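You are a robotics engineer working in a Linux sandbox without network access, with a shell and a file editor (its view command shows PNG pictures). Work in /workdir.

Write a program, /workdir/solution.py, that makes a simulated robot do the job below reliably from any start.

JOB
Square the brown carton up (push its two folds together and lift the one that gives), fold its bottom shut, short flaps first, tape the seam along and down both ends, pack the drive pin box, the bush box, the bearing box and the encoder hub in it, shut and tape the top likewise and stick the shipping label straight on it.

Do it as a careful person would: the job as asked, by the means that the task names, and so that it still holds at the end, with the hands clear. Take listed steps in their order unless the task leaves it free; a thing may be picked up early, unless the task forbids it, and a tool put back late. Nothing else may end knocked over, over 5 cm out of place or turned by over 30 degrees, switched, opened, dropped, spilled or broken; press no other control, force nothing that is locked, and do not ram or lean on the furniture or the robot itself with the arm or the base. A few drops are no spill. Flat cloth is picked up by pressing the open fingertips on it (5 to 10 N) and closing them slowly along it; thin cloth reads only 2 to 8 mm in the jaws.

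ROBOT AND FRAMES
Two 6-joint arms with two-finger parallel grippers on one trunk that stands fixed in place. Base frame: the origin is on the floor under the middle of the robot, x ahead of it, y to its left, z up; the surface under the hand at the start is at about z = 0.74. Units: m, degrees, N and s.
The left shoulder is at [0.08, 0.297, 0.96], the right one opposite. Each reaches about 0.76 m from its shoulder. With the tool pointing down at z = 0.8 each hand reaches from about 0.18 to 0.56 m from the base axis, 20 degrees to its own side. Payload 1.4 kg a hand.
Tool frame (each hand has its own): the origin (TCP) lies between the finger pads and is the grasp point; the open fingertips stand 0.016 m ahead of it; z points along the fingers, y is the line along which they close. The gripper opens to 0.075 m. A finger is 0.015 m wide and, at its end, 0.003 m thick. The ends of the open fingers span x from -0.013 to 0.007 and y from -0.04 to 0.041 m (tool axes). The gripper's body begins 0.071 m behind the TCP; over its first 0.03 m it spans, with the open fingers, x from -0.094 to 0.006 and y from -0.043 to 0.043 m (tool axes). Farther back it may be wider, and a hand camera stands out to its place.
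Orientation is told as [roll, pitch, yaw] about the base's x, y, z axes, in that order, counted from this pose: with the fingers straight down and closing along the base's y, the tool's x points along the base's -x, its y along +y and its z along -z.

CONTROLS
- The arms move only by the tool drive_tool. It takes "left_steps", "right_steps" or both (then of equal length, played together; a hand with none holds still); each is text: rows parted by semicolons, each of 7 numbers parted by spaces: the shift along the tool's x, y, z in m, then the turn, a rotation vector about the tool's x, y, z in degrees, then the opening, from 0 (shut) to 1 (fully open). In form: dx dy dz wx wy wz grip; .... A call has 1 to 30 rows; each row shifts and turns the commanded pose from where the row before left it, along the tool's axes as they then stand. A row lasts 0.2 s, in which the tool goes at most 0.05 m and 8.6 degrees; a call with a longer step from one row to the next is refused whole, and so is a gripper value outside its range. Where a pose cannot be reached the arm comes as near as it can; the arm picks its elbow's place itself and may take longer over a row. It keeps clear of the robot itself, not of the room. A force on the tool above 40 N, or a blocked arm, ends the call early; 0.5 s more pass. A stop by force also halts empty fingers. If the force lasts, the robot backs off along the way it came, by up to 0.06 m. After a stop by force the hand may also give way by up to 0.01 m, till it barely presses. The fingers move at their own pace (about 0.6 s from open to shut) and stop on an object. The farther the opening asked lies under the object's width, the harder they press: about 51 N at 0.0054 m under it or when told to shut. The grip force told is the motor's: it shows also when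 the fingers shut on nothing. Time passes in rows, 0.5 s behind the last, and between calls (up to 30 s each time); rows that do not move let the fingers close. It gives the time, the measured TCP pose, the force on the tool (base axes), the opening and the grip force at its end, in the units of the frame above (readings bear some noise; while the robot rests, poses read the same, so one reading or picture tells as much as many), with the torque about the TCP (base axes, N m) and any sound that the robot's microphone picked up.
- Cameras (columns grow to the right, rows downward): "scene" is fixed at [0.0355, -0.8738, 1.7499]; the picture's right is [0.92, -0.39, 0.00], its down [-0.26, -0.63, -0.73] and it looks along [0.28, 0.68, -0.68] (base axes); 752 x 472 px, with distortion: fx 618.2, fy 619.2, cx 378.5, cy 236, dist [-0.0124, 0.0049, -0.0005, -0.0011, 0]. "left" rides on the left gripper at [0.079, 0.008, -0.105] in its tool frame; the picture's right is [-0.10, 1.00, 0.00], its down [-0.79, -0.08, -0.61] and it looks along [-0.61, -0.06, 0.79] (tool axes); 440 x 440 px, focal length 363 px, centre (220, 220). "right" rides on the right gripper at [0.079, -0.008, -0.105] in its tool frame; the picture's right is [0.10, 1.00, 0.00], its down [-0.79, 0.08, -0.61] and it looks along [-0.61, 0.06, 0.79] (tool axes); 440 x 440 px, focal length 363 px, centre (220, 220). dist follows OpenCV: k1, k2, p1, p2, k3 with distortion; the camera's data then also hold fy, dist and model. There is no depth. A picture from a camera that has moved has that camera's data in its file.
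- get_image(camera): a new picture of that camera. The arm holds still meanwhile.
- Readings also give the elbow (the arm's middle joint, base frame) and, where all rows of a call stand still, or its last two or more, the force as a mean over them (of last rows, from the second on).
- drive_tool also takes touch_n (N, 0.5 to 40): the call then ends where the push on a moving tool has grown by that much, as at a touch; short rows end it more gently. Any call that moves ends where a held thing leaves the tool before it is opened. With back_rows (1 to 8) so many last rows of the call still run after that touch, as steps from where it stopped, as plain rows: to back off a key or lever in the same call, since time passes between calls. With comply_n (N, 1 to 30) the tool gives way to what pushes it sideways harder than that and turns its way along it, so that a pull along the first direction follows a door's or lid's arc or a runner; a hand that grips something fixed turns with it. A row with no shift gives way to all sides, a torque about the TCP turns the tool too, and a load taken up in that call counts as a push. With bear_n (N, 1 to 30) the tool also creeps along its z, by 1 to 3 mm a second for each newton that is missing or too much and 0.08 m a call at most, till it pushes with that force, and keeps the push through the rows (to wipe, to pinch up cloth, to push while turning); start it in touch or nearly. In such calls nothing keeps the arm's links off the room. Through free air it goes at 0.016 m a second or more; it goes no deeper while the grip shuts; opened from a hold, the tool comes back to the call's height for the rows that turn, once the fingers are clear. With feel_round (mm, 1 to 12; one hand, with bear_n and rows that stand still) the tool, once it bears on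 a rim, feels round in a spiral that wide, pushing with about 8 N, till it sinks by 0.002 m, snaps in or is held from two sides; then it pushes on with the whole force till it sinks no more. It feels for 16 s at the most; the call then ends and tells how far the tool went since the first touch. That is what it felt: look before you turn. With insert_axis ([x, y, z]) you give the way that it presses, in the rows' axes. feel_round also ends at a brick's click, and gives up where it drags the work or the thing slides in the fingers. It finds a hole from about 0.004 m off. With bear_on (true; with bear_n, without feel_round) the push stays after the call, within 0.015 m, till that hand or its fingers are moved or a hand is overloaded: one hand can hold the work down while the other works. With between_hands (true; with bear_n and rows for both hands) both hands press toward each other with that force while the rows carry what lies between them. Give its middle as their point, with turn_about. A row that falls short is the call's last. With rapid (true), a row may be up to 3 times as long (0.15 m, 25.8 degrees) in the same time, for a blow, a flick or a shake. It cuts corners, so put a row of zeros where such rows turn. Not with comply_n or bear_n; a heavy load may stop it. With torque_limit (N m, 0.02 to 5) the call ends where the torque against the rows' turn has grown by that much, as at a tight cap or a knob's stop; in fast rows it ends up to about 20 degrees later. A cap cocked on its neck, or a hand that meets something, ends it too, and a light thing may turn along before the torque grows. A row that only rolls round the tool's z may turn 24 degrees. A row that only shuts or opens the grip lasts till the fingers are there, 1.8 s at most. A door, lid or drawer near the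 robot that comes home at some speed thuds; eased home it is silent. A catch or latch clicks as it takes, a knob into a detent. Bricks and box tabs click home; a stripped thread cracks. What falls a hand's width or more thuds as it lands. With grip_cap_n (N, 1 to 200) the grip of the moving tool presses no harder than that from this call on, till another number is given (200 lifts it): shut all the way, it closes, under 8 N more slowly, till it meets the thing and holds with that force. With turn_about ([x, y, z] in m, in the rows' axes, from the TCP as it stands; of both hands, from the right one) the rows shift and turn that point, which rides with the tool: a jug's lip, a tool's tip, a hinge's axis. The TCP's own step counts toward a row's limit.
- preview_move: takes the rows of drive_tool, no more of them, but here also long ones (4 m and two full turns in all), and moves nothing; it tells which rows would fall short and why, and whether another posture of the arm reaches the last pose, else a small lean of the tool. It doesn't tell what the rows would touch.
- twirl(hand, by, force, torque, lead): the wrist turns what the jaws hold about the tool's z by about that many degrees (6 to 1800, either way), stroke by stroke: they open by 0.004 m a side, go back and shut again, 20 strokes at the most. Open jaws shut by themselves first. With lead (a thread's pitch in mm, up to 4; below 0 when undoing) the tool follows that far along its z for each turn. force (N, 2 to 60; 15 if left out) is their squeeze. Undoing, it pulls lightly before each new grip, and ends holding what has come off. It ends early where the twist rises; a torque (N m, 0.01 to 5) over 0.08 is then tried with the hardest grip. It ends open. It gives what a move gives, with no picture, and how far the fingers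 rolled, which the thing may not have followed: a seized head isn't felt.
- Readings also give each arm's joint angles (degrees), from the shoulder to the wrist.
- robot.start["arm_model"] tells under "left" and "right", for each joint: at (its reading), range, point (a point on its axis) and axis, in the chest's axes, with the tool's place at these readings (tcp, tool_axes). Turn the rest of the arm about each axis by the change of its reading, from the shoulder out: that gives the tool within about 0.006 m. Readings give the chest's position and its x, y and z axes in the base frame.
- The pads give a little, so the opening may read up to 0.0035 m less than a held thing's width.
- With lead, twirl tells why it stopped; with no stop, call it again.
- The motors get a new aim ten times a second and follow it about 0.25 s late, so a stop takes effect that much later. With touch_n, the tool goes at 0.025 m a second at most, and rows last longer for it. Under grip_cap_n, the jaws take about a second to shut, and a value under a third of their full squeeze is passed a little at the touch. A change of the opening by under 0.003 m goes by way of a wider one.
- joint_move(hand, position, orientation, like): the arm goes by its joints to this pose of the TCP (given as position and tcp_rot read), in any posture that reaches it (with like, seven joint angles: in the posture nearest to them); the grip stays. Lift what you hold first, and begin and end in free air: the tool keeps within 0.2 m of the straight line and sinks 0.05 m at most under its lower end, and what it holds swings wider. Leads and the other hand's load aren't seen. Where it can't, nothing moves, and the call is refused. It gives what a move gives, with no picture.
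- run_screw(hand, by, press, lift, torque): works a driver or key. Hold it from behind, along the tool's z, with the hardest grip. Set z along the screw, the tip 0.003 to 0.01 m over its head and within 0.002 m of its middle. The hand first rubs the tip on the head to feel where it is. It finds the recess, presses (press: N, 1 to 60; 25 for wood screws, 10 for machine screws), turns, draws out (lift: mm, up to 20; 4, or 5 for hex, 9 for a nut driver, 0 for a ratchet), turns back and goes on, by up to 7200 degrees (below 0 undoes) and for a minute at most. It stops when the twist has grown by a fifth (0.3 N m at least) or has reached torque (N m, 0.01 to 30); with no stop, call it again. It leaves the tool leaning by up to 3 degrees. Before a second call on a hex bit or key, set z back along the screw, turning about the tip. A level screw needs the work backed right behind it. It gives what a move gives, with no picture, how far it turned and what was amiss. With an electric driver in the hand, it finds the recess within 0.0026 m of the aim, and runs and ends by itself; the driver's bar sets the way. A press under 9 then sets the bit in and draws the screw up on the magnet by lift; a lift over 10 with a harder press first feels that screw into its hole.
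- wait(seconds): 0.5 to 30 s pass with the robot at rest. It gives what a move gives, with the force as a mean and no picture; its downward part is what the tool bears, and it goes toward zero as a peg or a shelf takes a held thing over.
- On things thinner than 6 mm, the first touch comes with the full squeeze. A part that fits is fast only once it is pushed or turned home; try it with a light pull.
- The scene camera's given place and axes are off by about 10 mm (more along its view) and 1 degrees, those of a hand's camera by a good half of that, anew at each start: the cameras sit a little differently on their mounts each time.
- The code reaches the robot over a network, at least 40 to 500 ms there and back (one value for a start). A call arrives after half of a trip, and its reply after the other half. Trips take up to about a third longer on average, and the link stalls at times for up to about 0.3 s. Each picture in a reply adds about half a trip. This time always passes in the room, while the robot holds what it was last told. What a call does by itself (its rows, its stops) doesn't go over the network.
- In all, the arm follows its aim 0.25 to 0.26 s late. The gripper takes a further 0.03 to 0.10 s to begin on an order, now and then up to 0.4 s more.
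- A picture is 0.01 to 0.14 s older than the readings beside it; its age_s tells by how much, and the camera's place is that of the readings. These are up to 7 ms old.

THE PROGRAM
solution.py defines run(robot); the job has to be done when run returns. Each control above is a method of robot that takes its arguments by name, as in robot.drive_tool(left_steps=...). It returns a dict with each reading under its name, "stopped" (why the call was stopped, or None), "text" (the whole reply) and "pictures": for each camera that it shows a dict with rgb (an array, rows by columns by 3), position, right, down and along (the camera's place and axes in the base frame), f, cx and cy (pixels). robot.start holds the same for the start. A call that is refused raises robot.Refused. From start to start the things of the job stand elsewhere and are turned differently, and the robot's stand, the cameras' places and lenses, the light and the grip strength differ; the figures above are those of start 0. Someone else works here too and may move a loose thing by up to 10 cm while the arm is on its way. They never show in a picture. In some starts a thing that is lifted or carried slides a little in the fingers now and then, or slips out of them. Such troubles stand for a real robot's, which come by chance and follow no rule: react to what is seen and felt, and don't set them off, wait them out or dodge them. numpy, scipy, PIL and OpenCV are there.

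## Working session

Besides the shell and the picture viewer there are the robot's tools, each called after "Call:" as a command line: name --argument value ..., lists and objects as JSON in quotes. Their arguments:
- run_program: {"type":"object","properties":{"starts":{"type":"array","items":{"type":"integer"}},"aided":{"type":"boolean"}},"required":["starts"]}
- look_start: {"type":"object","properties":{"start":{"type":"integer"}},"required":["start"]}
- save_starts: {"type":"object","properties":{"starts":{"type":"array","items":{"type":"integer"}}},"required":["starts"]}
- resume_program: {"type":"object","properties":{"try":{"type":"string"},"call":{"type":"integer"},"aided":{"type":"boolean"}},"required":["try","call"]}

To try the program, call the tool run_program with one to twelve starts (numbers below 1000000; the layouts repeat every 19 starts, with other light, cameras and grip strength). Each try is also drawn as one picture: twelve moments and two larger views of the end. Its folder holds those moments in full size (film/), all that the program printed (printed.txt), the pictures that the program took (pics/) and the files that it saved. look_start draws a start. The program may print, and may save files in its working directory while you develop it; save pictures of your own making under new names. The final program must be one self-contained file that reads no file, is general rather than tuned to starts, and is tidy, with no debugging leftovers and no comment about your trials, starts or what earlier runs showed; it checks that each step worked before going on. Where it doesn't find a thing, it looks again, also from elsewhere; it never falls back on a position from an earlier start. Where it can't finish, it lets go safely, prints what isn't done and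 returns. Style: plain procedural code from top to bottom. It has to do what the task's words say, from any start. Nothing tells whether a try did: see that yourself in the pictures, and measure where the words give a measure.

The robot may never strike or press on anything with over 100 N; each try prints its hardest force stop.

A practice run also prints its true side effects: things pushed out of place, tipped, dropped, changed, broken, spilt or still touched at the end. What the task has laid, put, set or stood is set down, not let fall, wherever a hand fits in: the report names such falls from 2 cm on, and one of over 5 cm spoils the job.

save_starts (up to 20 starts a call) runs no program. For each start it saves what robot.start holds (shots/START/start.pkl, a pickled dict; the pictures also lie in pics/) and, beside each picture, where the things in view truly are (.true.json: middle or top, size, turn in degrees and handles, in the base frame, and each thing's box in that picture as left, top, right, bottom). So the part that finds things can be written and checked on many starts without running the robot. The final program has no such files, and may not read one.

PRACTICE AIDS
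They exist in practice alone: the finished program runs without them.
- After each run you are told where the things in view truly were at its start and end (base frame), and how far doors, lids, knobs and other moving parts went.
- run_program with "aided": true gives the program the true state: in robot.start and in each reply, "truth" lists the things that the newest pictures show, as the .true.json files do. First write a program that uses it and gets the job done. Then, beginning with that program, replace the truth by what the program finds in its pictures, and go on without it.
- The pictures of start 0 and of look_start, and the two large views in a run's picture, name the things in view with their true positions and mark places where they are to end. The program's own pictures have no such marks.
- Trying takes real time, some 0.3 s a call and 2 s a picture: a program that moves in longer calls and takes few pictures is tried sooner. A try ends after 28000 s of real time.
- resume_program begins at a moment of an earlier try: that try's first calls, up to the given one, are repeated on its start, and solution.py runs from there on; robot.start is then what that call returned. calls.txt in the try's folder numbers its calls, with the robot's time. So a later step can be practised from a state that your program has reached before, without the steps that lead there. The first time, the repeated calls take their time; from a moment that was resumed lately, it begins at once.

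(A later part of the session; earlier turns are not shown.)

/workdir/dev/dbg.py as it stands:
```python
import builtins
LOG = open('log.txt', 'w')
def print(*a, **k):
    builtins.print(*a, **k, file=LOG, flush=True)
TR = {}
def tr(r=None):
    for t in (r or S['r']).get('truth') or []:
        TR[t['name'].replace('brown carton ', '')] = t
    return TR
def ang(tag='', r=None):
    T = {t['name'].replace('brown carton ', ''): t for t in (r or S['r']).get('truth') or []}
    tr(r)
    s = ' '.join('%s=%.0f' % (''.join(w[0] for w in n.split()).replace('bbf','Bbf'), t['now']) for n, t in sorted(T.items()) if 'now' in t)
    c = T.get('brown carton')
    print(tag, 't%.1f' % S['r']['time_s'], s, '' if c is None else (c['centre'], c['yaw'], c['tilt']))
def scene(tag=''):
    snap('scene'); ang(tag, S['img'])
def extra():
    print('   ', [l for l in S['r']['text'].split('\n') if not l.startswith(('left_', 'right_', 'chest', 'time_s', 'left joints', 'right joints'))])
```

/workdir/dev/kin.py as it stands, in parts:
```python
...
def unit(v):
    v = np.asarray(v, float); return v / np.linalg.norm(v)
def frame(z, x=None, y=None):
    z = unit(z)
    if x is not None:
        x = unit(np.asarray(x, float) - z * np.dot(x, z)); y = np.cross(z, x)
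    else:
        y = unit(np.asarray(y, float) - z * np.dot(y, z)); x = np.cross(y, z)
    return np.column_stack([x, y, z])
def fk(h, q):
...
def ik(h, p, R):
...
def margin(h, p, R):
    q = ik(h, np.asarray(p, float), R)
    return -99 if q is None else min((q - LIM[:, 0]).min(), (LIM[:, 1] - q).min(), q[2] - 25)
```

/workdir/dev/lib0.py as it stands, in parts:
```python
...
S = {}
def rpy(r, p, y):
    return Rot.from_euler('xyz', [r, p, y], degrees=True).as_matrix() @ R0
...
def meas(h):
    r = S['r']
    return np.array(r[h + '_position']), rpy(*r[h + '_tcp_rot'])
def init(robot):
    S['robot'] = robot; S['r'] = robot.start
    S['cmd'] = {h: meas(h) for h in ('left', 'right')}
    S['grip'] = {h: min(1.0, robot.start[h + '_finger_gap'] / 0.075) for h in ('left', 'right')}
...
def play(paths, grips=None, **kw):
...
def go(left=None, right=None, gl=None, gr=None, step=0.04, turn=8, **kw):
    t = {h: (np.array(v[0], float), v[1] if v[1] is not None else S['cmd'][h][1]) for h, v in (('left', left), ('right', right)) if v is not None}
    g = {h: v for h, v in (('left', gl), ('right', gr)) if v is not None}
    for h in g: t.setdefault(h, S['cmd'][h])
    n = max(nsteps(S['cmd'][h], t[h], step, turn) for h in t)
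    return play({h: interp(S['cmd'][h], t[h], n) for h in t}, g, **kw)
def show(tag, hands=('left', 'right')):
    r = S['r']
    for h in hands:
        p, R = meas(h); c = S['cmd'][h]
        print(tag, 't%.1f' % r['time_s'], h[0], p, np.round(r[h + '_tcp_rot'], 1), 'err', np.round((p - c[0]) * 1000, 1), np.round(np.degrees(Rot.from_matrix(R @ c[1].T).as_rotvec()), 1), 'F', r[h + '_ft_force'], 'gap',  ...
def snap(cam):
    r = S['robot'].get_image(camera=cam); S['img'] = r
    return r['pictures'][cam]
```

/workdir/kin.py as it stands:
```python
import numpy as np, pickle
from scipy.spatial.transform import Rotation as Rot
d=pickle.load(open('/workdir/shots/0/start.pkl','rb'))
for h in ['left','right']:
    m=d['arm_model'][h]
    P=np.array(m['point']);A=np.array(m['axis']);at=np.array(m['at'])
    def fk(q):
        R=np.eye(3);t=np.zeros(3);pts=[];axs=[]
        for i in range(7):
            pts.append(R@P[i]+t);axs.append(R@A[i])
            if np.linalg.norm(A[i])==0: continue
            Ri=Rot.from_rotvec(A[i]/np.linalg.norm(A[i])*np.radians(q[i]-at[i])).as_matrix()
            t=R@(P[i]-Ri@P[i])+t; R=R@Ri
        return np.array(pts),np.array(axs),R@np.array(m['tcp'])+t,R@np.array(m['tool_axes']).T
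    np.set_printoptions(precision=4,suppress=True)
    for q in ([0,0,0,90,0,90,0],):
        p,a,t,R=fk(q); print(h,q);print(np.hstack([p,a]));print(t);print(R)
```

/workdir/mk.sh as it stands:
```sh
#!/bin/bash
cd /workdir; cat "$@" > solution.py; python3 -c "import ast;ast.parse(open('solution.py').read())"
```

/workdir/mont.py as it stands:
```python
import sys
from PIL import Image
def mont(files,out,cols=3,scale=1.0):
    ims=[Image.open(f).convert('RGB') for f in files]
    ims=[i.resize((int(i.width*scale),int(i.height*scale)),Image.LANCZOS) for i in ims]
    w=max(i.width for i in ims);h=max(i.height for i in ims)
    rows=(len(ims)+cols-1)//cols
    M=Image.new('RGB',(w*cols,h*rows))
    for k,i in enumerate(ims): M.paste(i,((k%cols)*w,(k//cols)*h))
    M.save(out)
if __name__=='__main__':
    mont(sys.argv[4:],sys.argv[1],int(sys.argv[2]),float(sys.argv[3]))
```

Call:
run_program --starts '[16]' --aided true

```text
start 16: the program ran to its end; ended at 38 s after 26 calls; force stops 0; side effects: none; picture: runs/004_start16/film.png
truly, at the start (base frame, m): brown carton middle [0.375, -0.115, 0.742], turned -90.0 degrees; drive pin box middle [0.316, 0.285, 0.755], turned 128.0 degrees; brown carton inside top [0.33, -0.115, 0.828], turned -90.0 degrees; bush box middle [0.241, 0.154, 0.755], turned -159.0 degrees; bearing box middle [0.274, 0.041, 0.75], turned -92.0 degrees; encoder hub middle [0.36, 0.08, 0.753], turned -90.0 degrees; shipping label middle [0.49, 0.13, 0.815], turned -90.0 degrees; brown carton front bottom flap middle [0.281, -0.115, 0.742], turned to 0.0 degrees (shut 90.0, open 0.0); brown carton left bottom flap middle [0.285, -0.08, 0.749], turned to 0.0 degrees (shut 90.0, open 0.0); brown carton left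 wall middle [0.375, -0.08, 0.749], turned to 2.0 degrees (shut 90.0, open 0.0); brown carton back bottom flap middle [0.281, -0.285, 0.752], turned to 0.0 degrees (shut 90.0, open 0.0); brown carton back wall middle [0.375, -0.285, 0.752], turned to 178.0 degrees (shut 90.0, open 0.0); brown carton left top flap middle [0.465, -0.08, 0.749], turned to 0.0 degrees (shut 90.0, open 0.0); brown carton front top flap middle [0.469, -0.115, 0.742], turned to 0.0 degrees (shut 90.0, open 0.0); label feeder middle [0.516, 0.13, 0.777], turned -90.0 degrees; brown carton right bottom flap middle [0.285, -0.32, 0.745], turned to -0.0 degrees (shut 90.0, open 0.0)
truly, at the end (base frame, m): brown carton middle [0.375, -0.115, 0.742], turned -90.0 degrees; drive pin box middle [0.316, 0.285, 0.755], turned 128.0 degrees; brown carton inside top [0.33, -0.115, 0.828], turned -90.0 degrees; bush box middle [0.241, 0.154, 0.755], turned -159.0 degrees; bearing box middle [0.274, 0.041, 0.75], turned -92.0 degrees; encoder hub middle [0.36, 0.08, 0.753], turned -90.0 degrees; shipping label middle [0.49, 0.13, 0.815], turned -90.0 degrees; brown carton left wall middle [0.375, -0.08, 0.749], turned to 2.0 degrees (shut 90.0, open 0.0); brown carton left bottom flap middle [0.285, -0.08, 0.749], turned to 0.0 degrees (shut 90.0, open 0.0); brown carton left top flap middle [0.465, -0.08, 0.749], turned to 0.0 degrees (shut 90.0, open 0.0); brown carton front bottom flap middle [0.281, -0.115, 0.742], turned to 0.0 degrees (shut 90.0, open 0.0); label feeder middle [0.516, 0.13, 0.777], turned -90.0 degrees; brown carton front top flap middle [0.469, -0.115, 0.742], turned to 0.0 degrees (shut 90.0, open 0.0); brown carton right wall middle [0.375, -0.32, 0.745], turned to 2.0 degrees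 (shut 90.0, open 0.0); brown carton back wall middle [0.375, -0.285, 0.752], turned to 178.0 degrees (shut 90.0, open 0.0); brown carton right top flap middle [0.465, -0.32, 0.745], turned to -0.0 degrees (shut 90.0, open 0.0)
truly, parts that move: brown carton front bottom flap turns from 90 (shut) to 0 (open) degrees: 0 at the start, 0 to 0 on the way, 0 at the end; brown carton left bottom flap turns from 90 (shut) to 0 (open) degrees: 0 at the start, 0 to 0 on the way, 0 at the end; brown carton left wall turns from 90 (shut) to 0 (open) degrees: 2 at the start, 2 to 2 on the way, 2 at the end; brown carton back bottom flap turns from 90 (shut) to 0 (open) degrees: 0 at the start, 0 to 0 on the way, 0 at the end; brown carton back wall turns from 90 (shut) to 0 (open) degrees: 178 at the start, 178 to 178 on the way, 178 at the end; brown carton left top flap turns from 90 (shut) to 0 (open) degrees: 0 at the start, 0 to 0 on the way, 0 at the end; brown carton front top flap turns from 90 (shut) to 0 (open) degrees: 0 at the start, 0 to 0 on the way, 0 at the end; brown carton right bottom flap turns from 90 (shut) to 0 (open) degrees: -0 at the start, -0 to -0 on the way, -0 at the end
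```

```bash
cd /workdir; R=$(ls -d runs/*/ | tail -1); head -22 $R/log.txt | cut -c1-250; ls $R/pics/*.png | tr '\n' ' '; python3 mont.py v/a.png 2 0.9 $(ls $R/pics/*.png | sed -n '4,7p')
```

```text
a t2.5 l [0.3755 0.0373 0.8501] [-34.1  -0.2  -0.2] err [0.5 2.3 0.1] [ 0.9 -0.2 -0.2] F [-0.9, 0.1, 1.6] gap 0.0 q [ 25  32 102  30  60  30]
a t2.5 r [ 0.3756 -0.4327  0.8775] [38.6 -0.1 -0.3] err [ 0.6 -2.7 -2.5] [-1.4 -0.1 -0.3] F [-3.1, 1.4, 0.4] gap 0.0 q [-33  48  70  85  58 -40]
b t3.8 l [0.3709 0.0333 0.7898] [-34.2   1.4  -0.2] err [-4.1  5.3  9.8] [ 0.8  1.4 -0.2] F [-8.5, 9.4, 26.0] gap 0.0 q [ 26  40 105  20  59  30]
b t3.8 r [ 0.3712 -0.4286  0.7824] [39.7  0.9  0.2] err [-3.8 -0.6  2.4] [-0.3  0.9  0.2] F [-0.5, 0.3, -0.1] gap 0.0 q [-33  57  77  71  58 -40]
STOP stopped in row 3 (left hand): the force on the tool changed by as much as was asked; the commanded pose now lies on the row's line, as far along as the tool got
c t5.3 l [0.3709 0.0334 0.7918] [-34.7   1.7  -0.2] err [0. 0. 0.] [0. 0. 0.] F [-6.6, 4.8, 13.8] gap 0.0 q [ 26  40 105  20  58  30]
c t5.3 r [ 0.3722 -0.4295  0.7817] [39.4  0.6  0.2] err [-2.8 -1.5  1.7] [-0.6  0.6  0.2] F [-0.2, 0.7, 1.2] gap 0.0 q [-33  57  77  71  58 -40]
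    ["stopped in row 3 (left hand): the force on the tool changed by as much as was asked; the commanded pose now lies on the row's line, as far along as the tool got"]
STOP stopped in row 3 (right hand): the force on the tool changed by as much as was asked; the commanded pose now lies on the row's line, as far along as the tool got
c t6.6 l [0.3715 0.0335 0.793 ] [-34.8   1.6  -0.1] err [0.6 0.1 1.2] [-0.1 -0.1  0.1] F [-2.8, 2.3, 5.5] gap 0.0 q [ 26  39 105  20  58  30]
c t6.6 r [ 0.372  -0.4264  0.7809] [40.4  0.7 -0.2] err [0. 0. 0.] [0. 0. 0.] F [0.1, -1.0, -0.1] gap 0.0 q [-33  57  77  71  58 -40]
    ["stopped in row 3 (right hand): the force on the tool changed by as much as was asked; the commanded pose now lies on the row's line, as far along as the tool got"]
 t6.6 Bbf=0 btf=0 bw=178 lbf=0 ltf=0 lw=2 rbf=-0 rw=2 ([0.375, -0.115, 0.742], -90.0, 0)
d t9.0 l [0.369  0.0244 0.7919] [-35.1   0.4  -0.3] err [-1.9  1.   0.1] [-0.1  0.4 -0.3] F [1.4, 0.0, -1.7] gap 0.0 q [ 27  39 106  18  59  32]
d t9.0 r [ 0.37   -0.413   0.7816] [39.7  0.2  0.7] err [-2.  -1.6 -0.3] [-0.3  0.2  0.7] F [2.6, -2.3, -1.4] gap 0.0 q [-32  55  82  68  58 -39]
 t9.0 Bbf=0 btf=0 bw=178 lbf=0 ltf=0 lw=2 rbf=-0 rw=2 ([0.375, -0.115, 0.742], -90.0, 0)
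th5 t10.3 l [0.3694 0.0241 0.792 ] [-35.2   0.3  -0.3] err [-1.5  0.7  0.2] [-0.2  0.3 -0.3] F [2.5, -0.3, -0.7] gap 0.0 q [ 27  39 106  18  59  32]
th5 t10.3 r [ 0.3715 -0.4081  0.7936] [39.  -0.4  0.8] err [-0.5 -3.3 -1.9] [-1.  -0.4  0.8] F [2.4, -2.5, -1.4] gap 0.0 q [-31  52  83  67  57 -38]
 t10.3 Bbf=0 btf=0 bw=178 lbf=0 ltf=0 lw=2 rbf=-0 rw=2 ([0.375, -0.115, 0.742], -90.0, 0)
th10 t11.4 l [0.3693 0.0241 0.7919] [-35.2   0.3  -0.3] err [-1.6  0.7  0.1] [-0.2  0.3 -0.3] F [2.1, -0.5, -0.8] gap 0.0 q [ 27  39 106  18  59  32]
th10 t11.4 r [ 0.3721 -0.4074  0.8057] [38.8 -0.6  0.8] err [ 0.1 -4.6 -3.7] [-1.2 -0.6  0.8] F [1.6, -2.3, -0.8] gap 0.0 q [-31  50  83  69  57 -38]
 t11.4 Bbf=0 btf=0 bw=178 lbf=0 ltf=0 lw=2 rbf=-0 rw=2 ([0.375, -0.115, 0.742], -90.0, 0)
runs/004_start16//pics/000_left.png runs/004_start16//pics/000_right.png runs/004_start16//pics/000_scene.png runs/004_start16//pics/006_right.png runs/004_start16//pics/007_left.png runs/004_start16//pics/008_scene.png runs/004_start16//pics/010_right.png runs/004_start16//pics/013_scene.png runs/004_start16//pics/017_scene.png runs/004_start16//pics/020_scene.png runs/004_start16//pics/024_scene.png runs/004_start16//pics/026_scene.png 
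```

View /workdir/v/a.png

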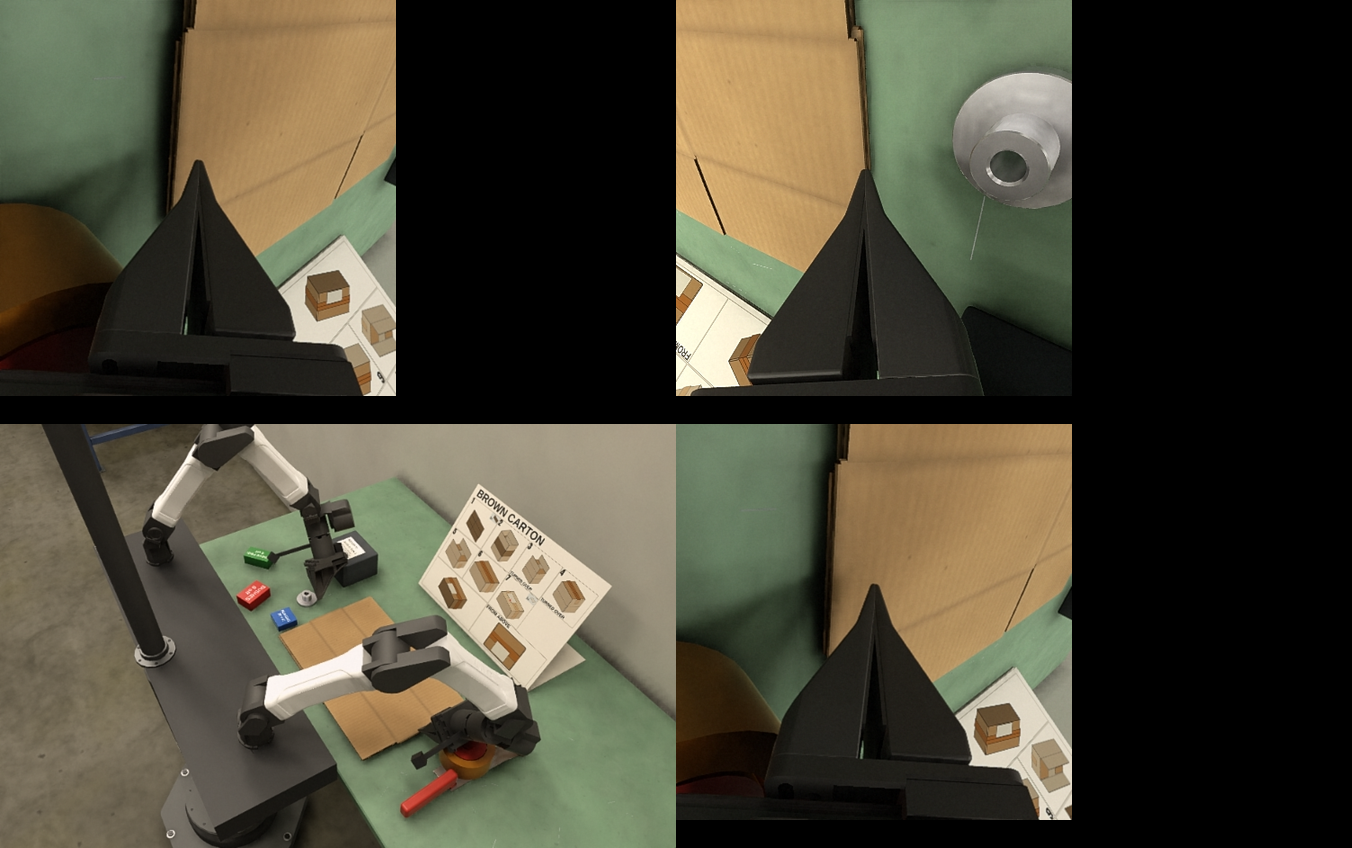

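```bash
cd /workdir; cat > dev/e3.py <<'E'
def run(robot):
    init(robot); tr()
    cam=robot.start['pictures']['scene']; C=np.array(cam['position'])
    go(left=([0.25,0.45,0.98],rpy(0,0,0)))
    out=[]
    p=np.array([0.45,-0.16,1.06]); v=unit(p-C)
    z=unit(np.cross(v,[0,0,1.]))
    z=unit(np.array([0.9,-0.1,-0.2])-v*np.dot(v,[0.9,-0.1,-0.2]))
    for k,(R,g) in enumerate([(frame(z,x=v),1),(frame(z,x=v),0),(frame(z,y=v),1),(frame(z,y=-v),1),(frame(z,x=-v),1),(frame(z,x=-v),0)]):
        print(k,ik('right',p,R))
        if margin('right',p,R)<2: continue
        q=ik('right',p,R); q0=np.array(S['r']['right_joint angles'])[[0,1,3,4,5,6]]
        n=int(np.abs(q-q0).max()/5)+3
        play({'right':[fk('right',q0+(q-q0)*i/n)[:2] for i in range(1,n+1)]},{'right':g}); go(gr=g); show('v',['right'])
        c=snap('scene'); out.append((c,meas('right')))
    pickle.dump(out,open('views.pkl','wb'))
E
./mk.sh dev/lib0.py dev/kin.py dev/dbg.py dev/e3.py
```

```text
(no output)
```

Call:
run_program --starts '[17]'

```text
start 17: the program ran to its end; ended at 2 s after 1 calls; force stops 0; side effects: none; picture: runs/005_start17/film.png
truly, at the start (base frame, m): brown carton middle [0.411, -0.102, 0.742], turned -86.0 degrees; drive pin box middle [0.411, 0.305, 0.755], turned -95.0 degrees; brown carton inside top [0.367, -0.106, 0.828], turned -86.0 degrees; bush box middle [0.275, 0.236, 0.755], turned -113.0 degrees; bearing box middle [0.386, 0.222, 0.75], turned 4.0 degrees; encoder hub middle [0.341, 0.132, 0.753], turned 79.0 degrees; shipping label middle [0.491, 0.16, 0.815], turned -99.0 degrees; brown carton left bottom flap middle [0.319, -0.074, 0.749], turned to 0.0 degrees (shut 90.0, open 0.0); brown carton front bottom flap middle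 [0.318, -0.109, 0.742], turned to 0.0 degrees (shut 90.0, open 0.0); brown carton left wall middle [0.409, -0.067, 0.749], turned to 2.0 degrees (shut 90.0, open 0.0); brown carton left top flap middle [0.499, -0.061, 0.749], turned to 0.0 degrees (shut 90.0, open 0.0); brown carton back bottom flap middle [0.33, -0.279, 0.752], turned to 0.0 degrees (shut 90.0, open 0.0); brown carton front top flap middle [0.505, -0.096, 0.742], turned to 0.0 degrees (shut 90.0, open 0.0); label feeder middle [0.517, 0.156, 0.777], turned -99.0 degrees; brown carton back wall middle [0.424, -0.272, 0.752], turned to 178.0 degrees (shut 90.0, open 0.0); brown carton right bottom flap middle [0.337, -0.314, 0.745], turned to -0.0 degrees (shut 90.0, open 0.0)
truly, at the end (base frame, m): brown carton middle [0.411, -0.102, 0.742], turned -86.0 degrees; drive pin box middle [0.411, 0.305, 0.755], turned -95.0 degrees; brown carton inside top [0.367, -0.106, 0.828], turned -86.0 degrees; bush box middle [0.275, 0.236, 0.755], turned -113.0 degrees; bearing box middle [0.386, 0.222, 0.75], turned 4.0 degrees; encoder hub middle [0.341, 0.132, 0.753], turned 79.0 degrees; shipping label middle [0.491, 0.16, 0.815], turned -99.0 degrees; brown carton left bottom flap middle [0.319, -0.074, 0.749], turned to 0.0 degrees (shut 90.0, open 0.0); brown carton front bottom flap middle [0.318, -0.109, 0.742], turned to 0.0 degrees (shut 90.0, open 0.0); brown carton left wall middle [0.409, -0.067, 0.749], turned to 2.0 degrees (shut 90.0, open 0.0); brown carton left top flap middle [0.499, -0.061, 0.749], turned to 0.0 degrees (shut 90.0, open 0.0); brown carton back bottom flap middle [0.33, -0.279, 0.752], turned to 0.0 degrees (shut 90.0, open 0.0); brown carton front top flap middle [0.505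, -0.096, 0.742], turned to 0.0 degrees (shut 90.0, open 0.0); brown carton back wall middle [0.424, -0.272, 0.752], turned to 178.0 degrees (shut 90.0, open 0.0); brown carton right bottom flap middle [0.337, -0.314, 0.745], turned to -0.0 degrees (shut 90.0, open 0.0); label feeder middle [0.517, 0.156, 0.777], turned -99.0 degrees
truly, parts that move: brown carton left bottom flap turns from 90 (shut) to 0 (open) degrees: 0 at the start, 0 to 0 on the way, 0 at the end; brown carton front bottom flap turns from 90 (shut) to 0 (open) degrees: 0 at the start, 0 to 0 on the way, 0 at the end; brown carton left wall turns from 90 (shut) to 0 (open) degrees: 2 at the start, 2 to 2 on the way, 2 at the end; brown carton left top flap turns from 90 (shut) to 0 (open) degrees: 0 at the start, 0 to 0 on the way, 0 at the end; brown carton back bottom flap turns from 90 (shut) to 0 (open) degrees: 0 at the start, 0 to 0 on the way, 0 at the end; brown carton front top flap turns from 90 (shut) to 0 (open) degrees: 0 at the start, 0 to 0 on the way, 0 at the end; brown carton back wall turns from 90 (shut) to 0 (open) degrees: 178 at the start, 178 to 178 on the way, 178 at the end; brown carton right bottom flap turns from 90 (shut) to 0 (open) degrees: -0 at the start, -0 to -0 on the way, -0 at the end
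```

```bash
cd /workdir; cat > L <<'E'
#!/bin/bash
cd /workdir; R=$(ls -d runs/*/ | tail -1); cut -c1-${1:-230} $R/log.txt; tail -5 $R/printed.txt
E
chmod +x L; ./L; cat > dev/t.py <<'E'
exec(open('/workdir/dev/lib0.py').read()); exec(open('/workdir/dev/kin.py').read())
print('tool horizontal, radial; q2,q3,q4')
for z in (0.8,0.85,0.9,0.95,1.0,1.05,1.1,1.15,1.2):
    s=''
    for r in (0.3,0.35,0.4,0.45,0.5,0.55,0.6):
        q=ik('right',np.array([0.06+r,-0.3,z+0.0]),frame([1,0,0],x=[0,1,0]))
        s+='   %.2f:'%r+('None' if q is None else '%4d%4d%5d'%tuple(q[1:4]))
    print(z,s)
E
python3 dev/t.py
```

```text
0 [ 41.0156  10.1325 141.5153 -86.7795 160.6277  26.7783]
1 [ 41.0156  10.1325 141.5153 -86.7795 160.6277  26.7783]
2 [ 44.1214  20.828  126.2222 -86.5743 163.389  -67.8384]
3 [  39.827    25.0306  142.4403 -101.2443  159.5456  118.2228]
4 [  43.0523   32.5653  126.791   -97.21    162.451  -156.091 ]
5 [  43.0523   32.5653  126.791   -97.21    162.451  -156.091 ]
tool horizontal, radial; q2,q3,q4
0.8    0.30:  96 156 -162   0.35:  83 151 -145   0.40:  75 144 -130   0.45:  71 135 -116   0.50:  69 125 -104   0.55:  70 113  -93   0.60:  73  99  -83
0.85    0.30:  85 167 -162   0.35:  69 161 -141   0.40:  61 152 -124   0.45:  57 142 -110   0.50:  57 131  -99   0.55:  59 119  -88   0.60:  63 105  -78
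0.9    0.30:  69 177 -156   0.35:  50 168 -129   0.40:  44 158 -113   0.45:  43 147 -101   0.50:  45 135  -91   0.55:  48 123  -81   0.60:  53 109  -72
0.95    0.30:  31 183 -124   0.35:  23 172 -106   0.40:  24 161  -96   0.45:  28 149  -88   0.50:  32 137  -80   0.55:  38 124  -73   0.60:  44 110  -65
1.0    0.30: -22 180  -67   0.35:  -4 170  -75   0.40:   5 160  -75   0.45:  13 148  -72   0.50:  21 136  -68   0.55:  28 124  -63   0.60:  36 110  -56
1.05    0.30: -44 171  -36   0.35: -23 164  -50   0.40:  -9 155  -56   0.45:   2 145  -57   0.50:  11 133  -55   0.55:  20 121  -52   0.60:  29 107  -47
1.1    0.30: -50 160  -20   0.35: -33 155  -32   0.40: -18 148  -39   0.45:  -5 138  -42   0.50:   4 128  -42   0.55:  14 116  -40   0.60:  24 102  -37
1.15    0.30: -50 149   -8   0.35: -36 145  -18   0.40: -22 138  -25   0.45: -10 130  -29   0.50:   0 120  -30   0.55:  10 108  -29   0.60:  21  95  -26
1.2    0.30: -48 137    1   0.35: -36 133   -7   0.40: -24 128  -13   0.45: -12 120  -17   0.50:  -1 111  -19   0.55:   8  99  -18   0.60:  19  85  -15
```

```bash
cd /workdir; cat > dev/e3.py <<'E'
def run(robot):
    init(robot); tr()
    cam=robot.start['pictures']['scene']; C=np.array(cam['position'])
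    go(left=([0.25,0.45,0.98],rpy(0,0,0)))
    out=[]
    for k,(ax,sg,g) in enumerate([('x',1,1),('x',1,0),('y',1,1),('y',-1,1),('x',-1,1),('x',-1,0)]):
        best=(-999,)
        for p in [np.array([x,y,z]) for x in (0.4,0.45,0.5) for y in (-0.2,-0.1,0) for z in (1.0,1.05,1.1)]:
            v=unit(p-C); a=unit(np.cross(v,[0,0,1.])); b=np.cross(v,a)
            for t in np.radians(np.arange(0,360,10)):
                R=frame(a*np.cos(t)+b*np.sin(t),**{ax:v*sg})
                m=min(margin('right',p,R),15)-np.linalg.norm(p-C)*20
                if m>best[0]: best=(m,p,R)
        _,p,R=best
        print(k,ik('right',p,R),p)
        if margin('right',p,R)<2: continue
        q=ik('right',p,R); q0=np.array(S['r']['right_joint angles'])[[0,1,3,4,5,6]]
        n=int(np.abs(q-q0).max()/5)+3
        play({'right':[fk('right',q0+(q-q0)*i/n)[:2] for i in range(1,n+1)]},{'right':g}); go(gr=g); show('v',['right'])
        c=snap('scene'); out.append((c,meas('right')))
    pickle.dump(out,open('views.pkl','wb'))
E
./mk.sh dev/lib0.py dev/kin.py dev/dbg.py dev/e3.py
cat > dev/cam.py <<'E'
def project(c, P):
    P = np.atleast_2d(P) - c['position']
    d = P @ c['along']; x = P @ c['right'] / d; y = P @ c['down'] / d
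    if 'dist' in c:
        k1, k2, p1, p2, k3 = c['dist']; r2 = x * x + y * y; g = 1 + k1 * r2 + k2 * r2 ** 2 + k3 * r2 ** 3
        x, y = x * g + 2 * p1 * x * y + p2 * (r2 + 2 * x * x), y * g + p1 * (r2 + 2 * y * y) + 2 * p2 * x * y
    return np.column_stack([c['cx'] + c['f'] * x, c['cy'] + c.get('fy', c['f']) * y])
E
cat > dev/v3.py <<'E'
exec(open('/workdir/dev/lib0.py').read()); exec(open('/workdir/dev/kin.py').read()); exec(open('/workdir/dev/cam.py').read())
import glob
out=pickle.load(open(sorted(glob.glob('runs/*/views.pkl'))[-1],'rb'))
ims=[]
for c,(p,R) in out:
    v=R.T@unit(p-c['position']); k=1 if abs(v[0])>abs(v[1]) else 0
    s=2000; A=np.arange(-0.13,0.13,1/s); Z=np.arange(-0.27,0.04,1/s)
    a,z=np.meshgrid(A,Z); P=np.zeros(a.shape+(3,)); P[...,k]=a; P[...,2]=z
    if k==1: P[...,0]=-0.02
    uv=project(c,P.reshape(-1,3)@R.T+p).reshape(a.shape+(2,)).astype(np.float32)
    im=cv2.remap(c['rgb'][...,::-1],uv[...,0],uv[...,1],cv2.INTER_CUBIC)
    im=(255*(im/255.)**0.55).astype(np.uint8)
    for g in np.arange(-0.12,0.121,0.02): cv2.line(im,(int((g+.13)*s),0),(int((g+.13)*s),im.shape[0]),(0,255,255) if abs(g)<1e-6 else (255,200,0),1); cv2.putText(im,'%d'%round(g*100),(int((g+.13)*s),12),0,0.4,(0,0,255))
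    for g in np.arange(-0.26,0.03,0.02): cv2.line(im,(0,int((g+.27)*s)),(im.shape[1],int((g+.27)*s)),(0,255,255) if abs(g)<1e-6 else (255,200,0),1); cv2.putText(im,'%d'%round(g*100),(0,int((g+.27)*s)),0,0.4,(0,0,255))
    cv2.putText(im,'xy'[k],(40,40),0,1,(0,0,255)); ims.append(im)
while len(ims)%3: ims.append(ims[0]*0)
cv2.imwrite('v/a.png',np.vstack([np.hstack(ims[i:i+3]) for i in range(0,len(ims),3)]))
E
```

```text
(no output)
```

Call:
run_program --starts '[17]' --aided true

```text
start 17: the program ran to its end; ended at 40 s after 21 calls; force stops 0; side effects: none; picture: runs/006_start17/film.png
truly, at the start (base frame, m): brown carton middle [0.411, -0.102, 0.742], turned -86.0 degrees; drive pin box middle [0.411, 0.305, 0.755], turned -95.0 degrees; brown carton inside top [0.367, -0.106, 0.828], turned -86.0 degrees; bush box middle [0.275, 0.236, 0.755], turned -113.0 degrees; bearing box middle [0.386, 0.222, 0.75], turned 4.0 degrees; encoder hub middle [0.341, 0.132, 0.753], turned 79.0 degrees; shipping label middle [0.491, 0.16, 0.815], turned -99.0 degrees; brown carton left bottom flap middle [0.319, -0.074, 0.749], turned to 0.0 degrees (shut 90.0, open 0.0); brown carton front bottom flap middle [0.318, -0.109, 0.742], turned to 0.0 degrees (shut 90.0, open 0.0); brown carton left wall middle [0.409, -0.067, 0.749], turned to 2.0 degrees (shut 90.0, open 0.0); brown carton left top flap middle [0.499, -0.061, 0.749], turned to 0.0 degrees (shut 90.0, open 0.0); brown carton back bottom flap middle [0.33, -0.279, 0.752], turned to 0.0 degrees (shut 90.0, open 0.0); brown carton front top flap middle [0.505, -0.096, 0.742], turned to 0.0 degrees (shut 90.0, open 0.0); label feeder middle [0.517, 0.156, 0.777], turned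 -99.0 degrees; brown carton back wall middle [0.424, -0.272, 0.752], turned to 178.0 degrees (shut 90.0, open 0.0); brown carton right bottom flap middle [0.337, -0.314, 0.745], turned to -0.0 degrees (shut 90.0, open 0.0)
truly, at the end (base frame, m): brown carton middle [0.411, -0.102, 0.742], turned -86.0 degrees; drive pin box middle [0.411, 0.305, 0.755], turned -95.0 degrees; brown carton inside top [0.367, -0.106, 0.828], turned -86.0 degrees; bush box middle [0.275, 0.236, 0.755], turned -113.0 degrees; bearing box middle [0.386, 0.222, 0.75], turned 4.0 degrees; encoder hub middle [0.341, 0.132, 0.753], turned 79.0 degrees; shipping label middle [0.491, 0.16, 0.815], turned -99.0 degrees; brown carton back wall middle [0.424, -0.272, 0.752], turned to 178.0 degrees (shut 90.0, open 0.0); brown carton back bottom flap middle [0.33, -0.279, 0.752], turned to 0.0 degrees (shut 90.0, open 0.0); brown carton left wall middle [0.409, -0.067, 0.749], turned to 2.0 degrees (shut 90.0, open 0.0); brown carton right wall middle [0.426, -0.307, 0.745], turned to 2.0 degrees (shut 90.0, open 0.0); brown carton front bottom flap middle [0.318, -0.109, 0.742], turned to 0.0 degrees (shut 90.0, open 0.0); brown carton back top flap middle [0.517, -0.265, 0.752], turned to 0.0 degrees (shut 90.0, open 0.0); brown carton left bottom flap middle [0.319, -0.074, 0.749], turned to 0.0 degrees (shut 90.0, open 0.0); brown carton right bottom flap middle [0.337, -0.314, 0.745], turned to -0.0 degrees (shut 90.0, open 0.0); brown carton front top flap middle [0.505, -0.096, 0.742], turned to 0.0 degrees (shut 90.0, open 0.0)
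truly, parts that move: brown carton left bottom flap turns from 90 (shut) to 0 (open) degrees: 0 at the start, 0 to 0 on the way, 0 at the end; brown carton front bottom flap turns from 90 (shut) to 0 (open) degrees: 0 at the start, 0 to 0 on the way, 0 at the end; brown carton left wall turns from 90 (shut) to 0 (open) degrees: 2 at the start, 2 to 2 on the way, 2 at the end; brown carton left top flap turns from 90 (shut) to 0 (open) degrees: 0 at the start, 0 to 0 on the way, 0 at the end; brown carton back bottom flap turns from 90 (shut) to 0 (open) degrees: 0 at the start, 0 to 0 on the way, 0 at the end; brown carton front top flap turns from 90 (shut) to 0 (open) degrees: 0 at the start, 0 to 0 on the way, 0 at the end; brown carton back wall turns from 90 (shut) to 0 (open) degrees: 178 at the start, 178 to 178 on the way, 178 at the end; brown carton right bottom flap turns from 90 (shut) to 0 (open) degrees: -0 at the start, -0 to -0 on the way, -0 at the end
```

```bash
cd /workdir; ./L; python3 dev/v3.py
```

```text
0 [ 41.1227 -14.1093 151.169  -69.4834 159.4613  28.8567] [ 0.4 -0.2  1.1]
v t11.4 r [ 0.4007 -0.1991  1.1012] [ 100.1  -39.4 -125.9] err [0.7 0.9 1.2] [ 0.1 -0.2  0.3] F [1.0, 1.0, -1.4] gap 0.0751 q [ 41 -14 151 -69 159  29]
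1 [ 41.1227 -14.1093 151.169  -69.4834 159.4613  28.8567] [ 0.4 -0.2  1.1]
v t14.2 r [ 0.4009 -0.1987  1.1   ] [ 100.   -39.7 -125.9] err [0.9 1.3 0. ] [-0.1  0.1  0.3] F [-1.5, -1.8, -0.2] gap 0.0 q [ 41 -14 151 -69 159  29]
2 [ 34.9484  20.3772 114.1062 -71.0172 161.7065 -61.9316] [ 0.5 -0.2  1.1]
v t20.7 r [ 0.5003 -0.1993  1.1001] [-103.7  -53.1   63. ] err [0.3 0.7 0.1] [ 0.3 -0.4  0.6] F [-2.4, -1.1, 0.5] gap 0.0747 q [ 35  20 114 -71 161 -61]
3 [  56.0827   19.5341   95.4566   79.9869  171.5583 -110.5262] [ 0.4 -0.1  1.1]
v t30.4 r [ 0.3999 -0.1015  1.0973] [  75.2   53.8 -138.5] err [-0.1 -1.5 -2.7] [ 0.6  0.2 -0.4] F [-0.2, -0.4, -0.1] gap 0.0747 q [  56   20   96   80  171 -109]
4 [ 44.3066  30.9147  98.426   70.6746 165.3111 -26.987 ] [ 0.4 -0.2  1. ]
v t36.5 r [ 0.4008 -0.2     1.0033] [-70.5  46.5  53.8] err [0.8 0.  3.3] [-0.7  0.1  0.3] F [0.0, -1.3, 1.8] gap 0.0747 q [ 44  31  98  71 166 -28]
5 [ 44.3066  30.9147  98.426   70.6746 165.3111 -26.987 ] [ 0.4 -0.2  1. ]
v t39.3 r [ 0.4013 -0.1995  1.0013] [-70.6  46.1  53.6] err [1.3 0.5 1.3] [-0.5 -0.2  0.2] F [-0.9, -2.6, 1.2] gap 0.0 q [ 44  31  98  71 166 -27]
```

View /workdir/v/a.png

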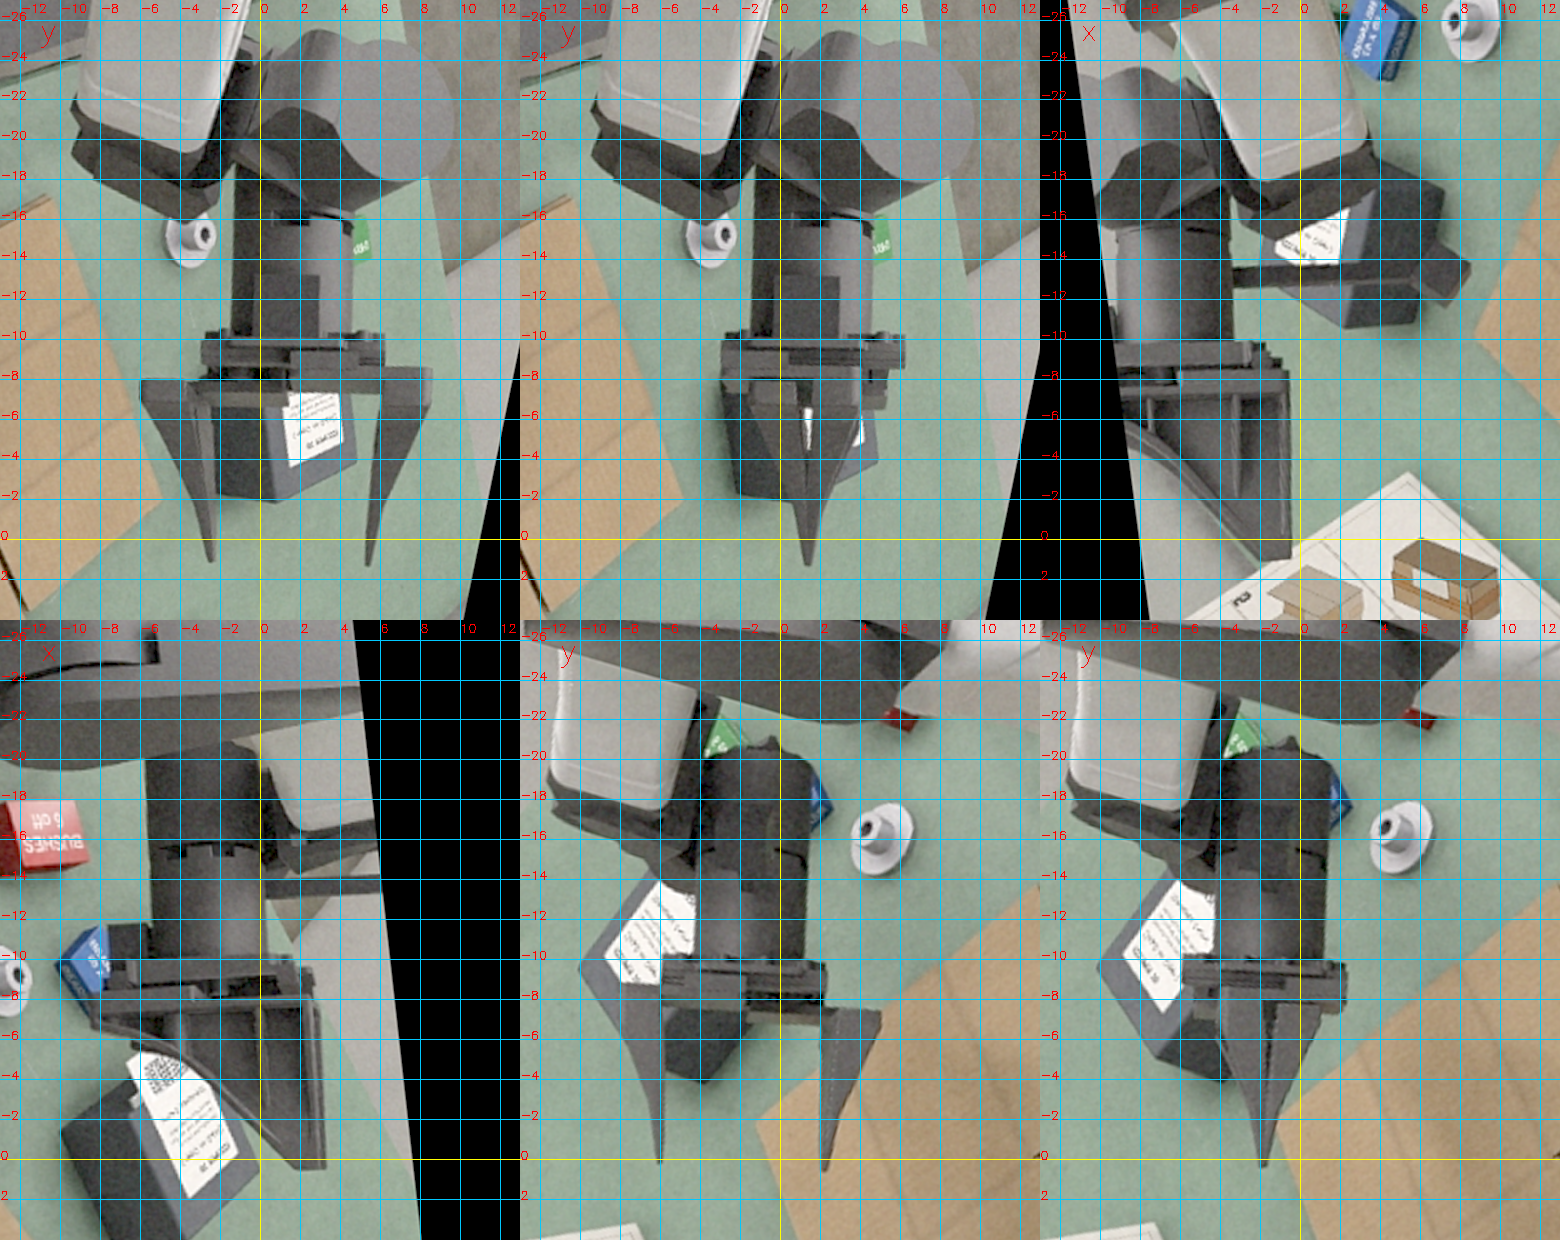

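```bash
cd /workdir
cat > dev/e2.py <<'E'
def run(robot):
    init(robot); tr()
    x=0.36
    RL=rpy(-15,0,0); RR=rpy(22,0,0)
    go(left=([x,0.025,0.85],RL), right=([x,-0.425,0.85],RR), gl=0, gr=0); show('a')
    go(left=([x,0.022,0.775],RL), right=([x,-0.423,0.775],RR)); show('b')
    go(left=([x,0.022,0.745],RL), step=0.005, touch_n=5); show('c',['left'])
    go(right=([x,-0.423,0.745],RR), step=0.005, touch_n=5); show('c',['right'])
    scene()
    pl=S['cmd']['left'][0]; pr=S['cmd']['right'][0]
    go(left=(pl+[0,-0.008,0.002],RL), right=(pr+[0,0.0,0.002],RR), step=0.005); show('d'); ang(); snap('right');snap('left')
    go(right=(pr+[0,0.03,0.002],RR), step=0.003, touch_n=8); show('d'); scene()
    p0=S['cmd']['right'][0]+[0,0.004,0]
    for th in [5,10,15,20,30,45,60,75,90,100]:
        t=np.radians(th); r=0.17
        go(right=(p0+[0,r*(1-np.cos(t))+0.003,r*np.sin(t)*(1-0.15*min(1,th/45))],RR), left=(pl+[0,-0.008,0.002+(0.04 if th>45 else 0)],rpy(-15-max(0,th-45)*0.3,0,0)) ,step=0.01); show('th%d'%th); ang()
        if th in (10,30,60,100): scene()
    p=S['cmd']['right'][0]
    go(right=(p+[0,-0.15,0],RR), step=0.01); scene()
    S['r']=robot.wait(seconds=10); ang()
E
./mk.sh dev/lib0.py dev/kin.py dev/dbg.py dev/e2.py
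```

```text
(no output)
```

Call:
run_program --starts '[16]' --aided true

```text
start 16: the program ran to its end; ended at 41 s after 27 calls; force stops 0; side effects: none; picture: runs/007_start16/film.png
truly, at the start (base frame, m): brown carton middle [0.375, -0.115, 0.742], turned -90.0 degrees; drive pin box middle [0.316, 0.285, 0.755], turned 128.0 degrees; brown carton inside top [0.33, -0.115, 0.828], turned -90.0 degrees; bush box middle [0.241, 0.154, 0.755], turned -159.0 degrees; bearing box middle [0.274, 0.041, 0.75], turned -92.0 degrees; encoder hub middle [0.36, 0.08, 0.753], turned -90.0 degrees; shipping label middle [0.49, 0.13, 0.815], turned -90.0 degrees; brown carton front bottom flap middle [0.281, -0.115, 0.742], turned to 0.0 degrees (shut 90.0, open 0.0); brown carton left bottom flap middle [0.285, -0.08, 0.749], turned to 0.0 degrees (shut 90.0, open 0.0); brown carton left wall middle [0.375, -0.08, 0.749], turned to 2.0 degrees (shut 90.0, open 0.0); brown carton back bottom flap middle [0.281, -0.285, 0.752], turned to 0.0 degrees (shut 90.0, open 0.0); brown carton back wall middle [0.375, -0.285, 0.752], turned to 178.0 degrees (shut 90.0, open 0.0); brown carton left top flap middle [0.465, -0.08, 0.749], turned to 0.0 degrees (shut 90.0, open 0.0); brown carton front top flap middle [0.469, -0.115, 0.742], turned to 0.0 degrees (shut 90.0, open 0.0); label feeder middle [0.516, 0.13, 0.777], turned -90.0 degrees; brown carton right bottom flap middle [0.285, -0.32, 0.745], turned to -0.0 degrees (shut 90.0, open 0.0)
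truly, at the end (base frame, m): brown carton middle [0.375, -0.112, 0.742], turned -90.0 degrees; drive pin box middle [0.316, 0.285, 0.755], turned 128.0 degrees; brown carton inside top [0.33, -0.112, 0.828], turned -90.0 degrees; bush box middle [0.241, 0.154, 0.755], turned -159.0 degrees; bearing box middle [0.274, 0.041, 0.75], turned -92.0 degrees; encoder hub middle [0.36, 0.08, 0.753], turned -90.0 degrees; shipping label middle [0.49, 0.13, 0.815], turned -90.0 degrees; brown carton left wall middle [0.375, -0.077, 0.749], turned to 2.0 degrees (shut 90.0, open 0.0); brown carton left bottom flap middle [0.285, -0.077, 0.749], turned to 0.0 degrees (shut 90.0, open 0.0); brown carton left top flap middle [0.465, -0.077, 0.749], turned to 0.0 degrees (shut 90.0, open 0.0); brown carton right wall middle [0.375, -0.317, 0.745], turned to 2.0 degrees (shut 90.0, open 0.0); brown carton back wall middle [0.375, -0.282, 0.752], turned to 178.0 degrees (shut 90.0, open 0.0); brown carton front bottom flap middle [0.281, -0.112, 0.742], turned to -0.0 degrees (shut 90.0, open 0.0); brown carton front top flap middle [0.469, -0.112, 0.742], turned to -0.0 degrees (shut 90.0, open 0.0); brown carton right bottom flap middle [0.285, -0.317, 0.745], turned to -0.0 degrees (shut 90.0, open 0.0); brown carton back bottom flap middle [0.281, -0.282, 0.752], turned to 0.0 degrees (shut 90.0, open 0.0)
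truly, parts that move: brown carton front bottom flap turns from 90 (shut) to 0 (open) degrees: 0 at the start, 0 to 0 on the way, -0 at the end; brown carton left bottom flap turns from 90 (shut) to 0 (open) degrees: 0 at the start, 0 to 0 on the way, 0 at the end; brown carton left wall turns from 90 (shut) to 0 (open) degrees: 2 at the start, 2 to 2 on the way, 2 at the end; brown carton back bottom flap turns from 90 (shut) to 0 (open) degrees: 0 at the start, 0 to 0 on the way, 0 at the end; brown carton back wall turns from 90 (shut) to 0 (open) degrees: 178 at the start, 178 to 178 on the way, 178 at the end; brown carton left top flap turns from 90 (shut) to 0 (open) degrees: 0 at the start, 0 to 0 on the way, 0 at the end; brown carton front top flap turns from 90 (shut) to 0 (open) degrees: 0 at the start, 0 to 0 on the way, -0 at the end; brown carton right bottom flap turns from 90 (shut) to 0 (open) degrees: -0 at the start, -0 to -0 on the way, -0 at the end
```

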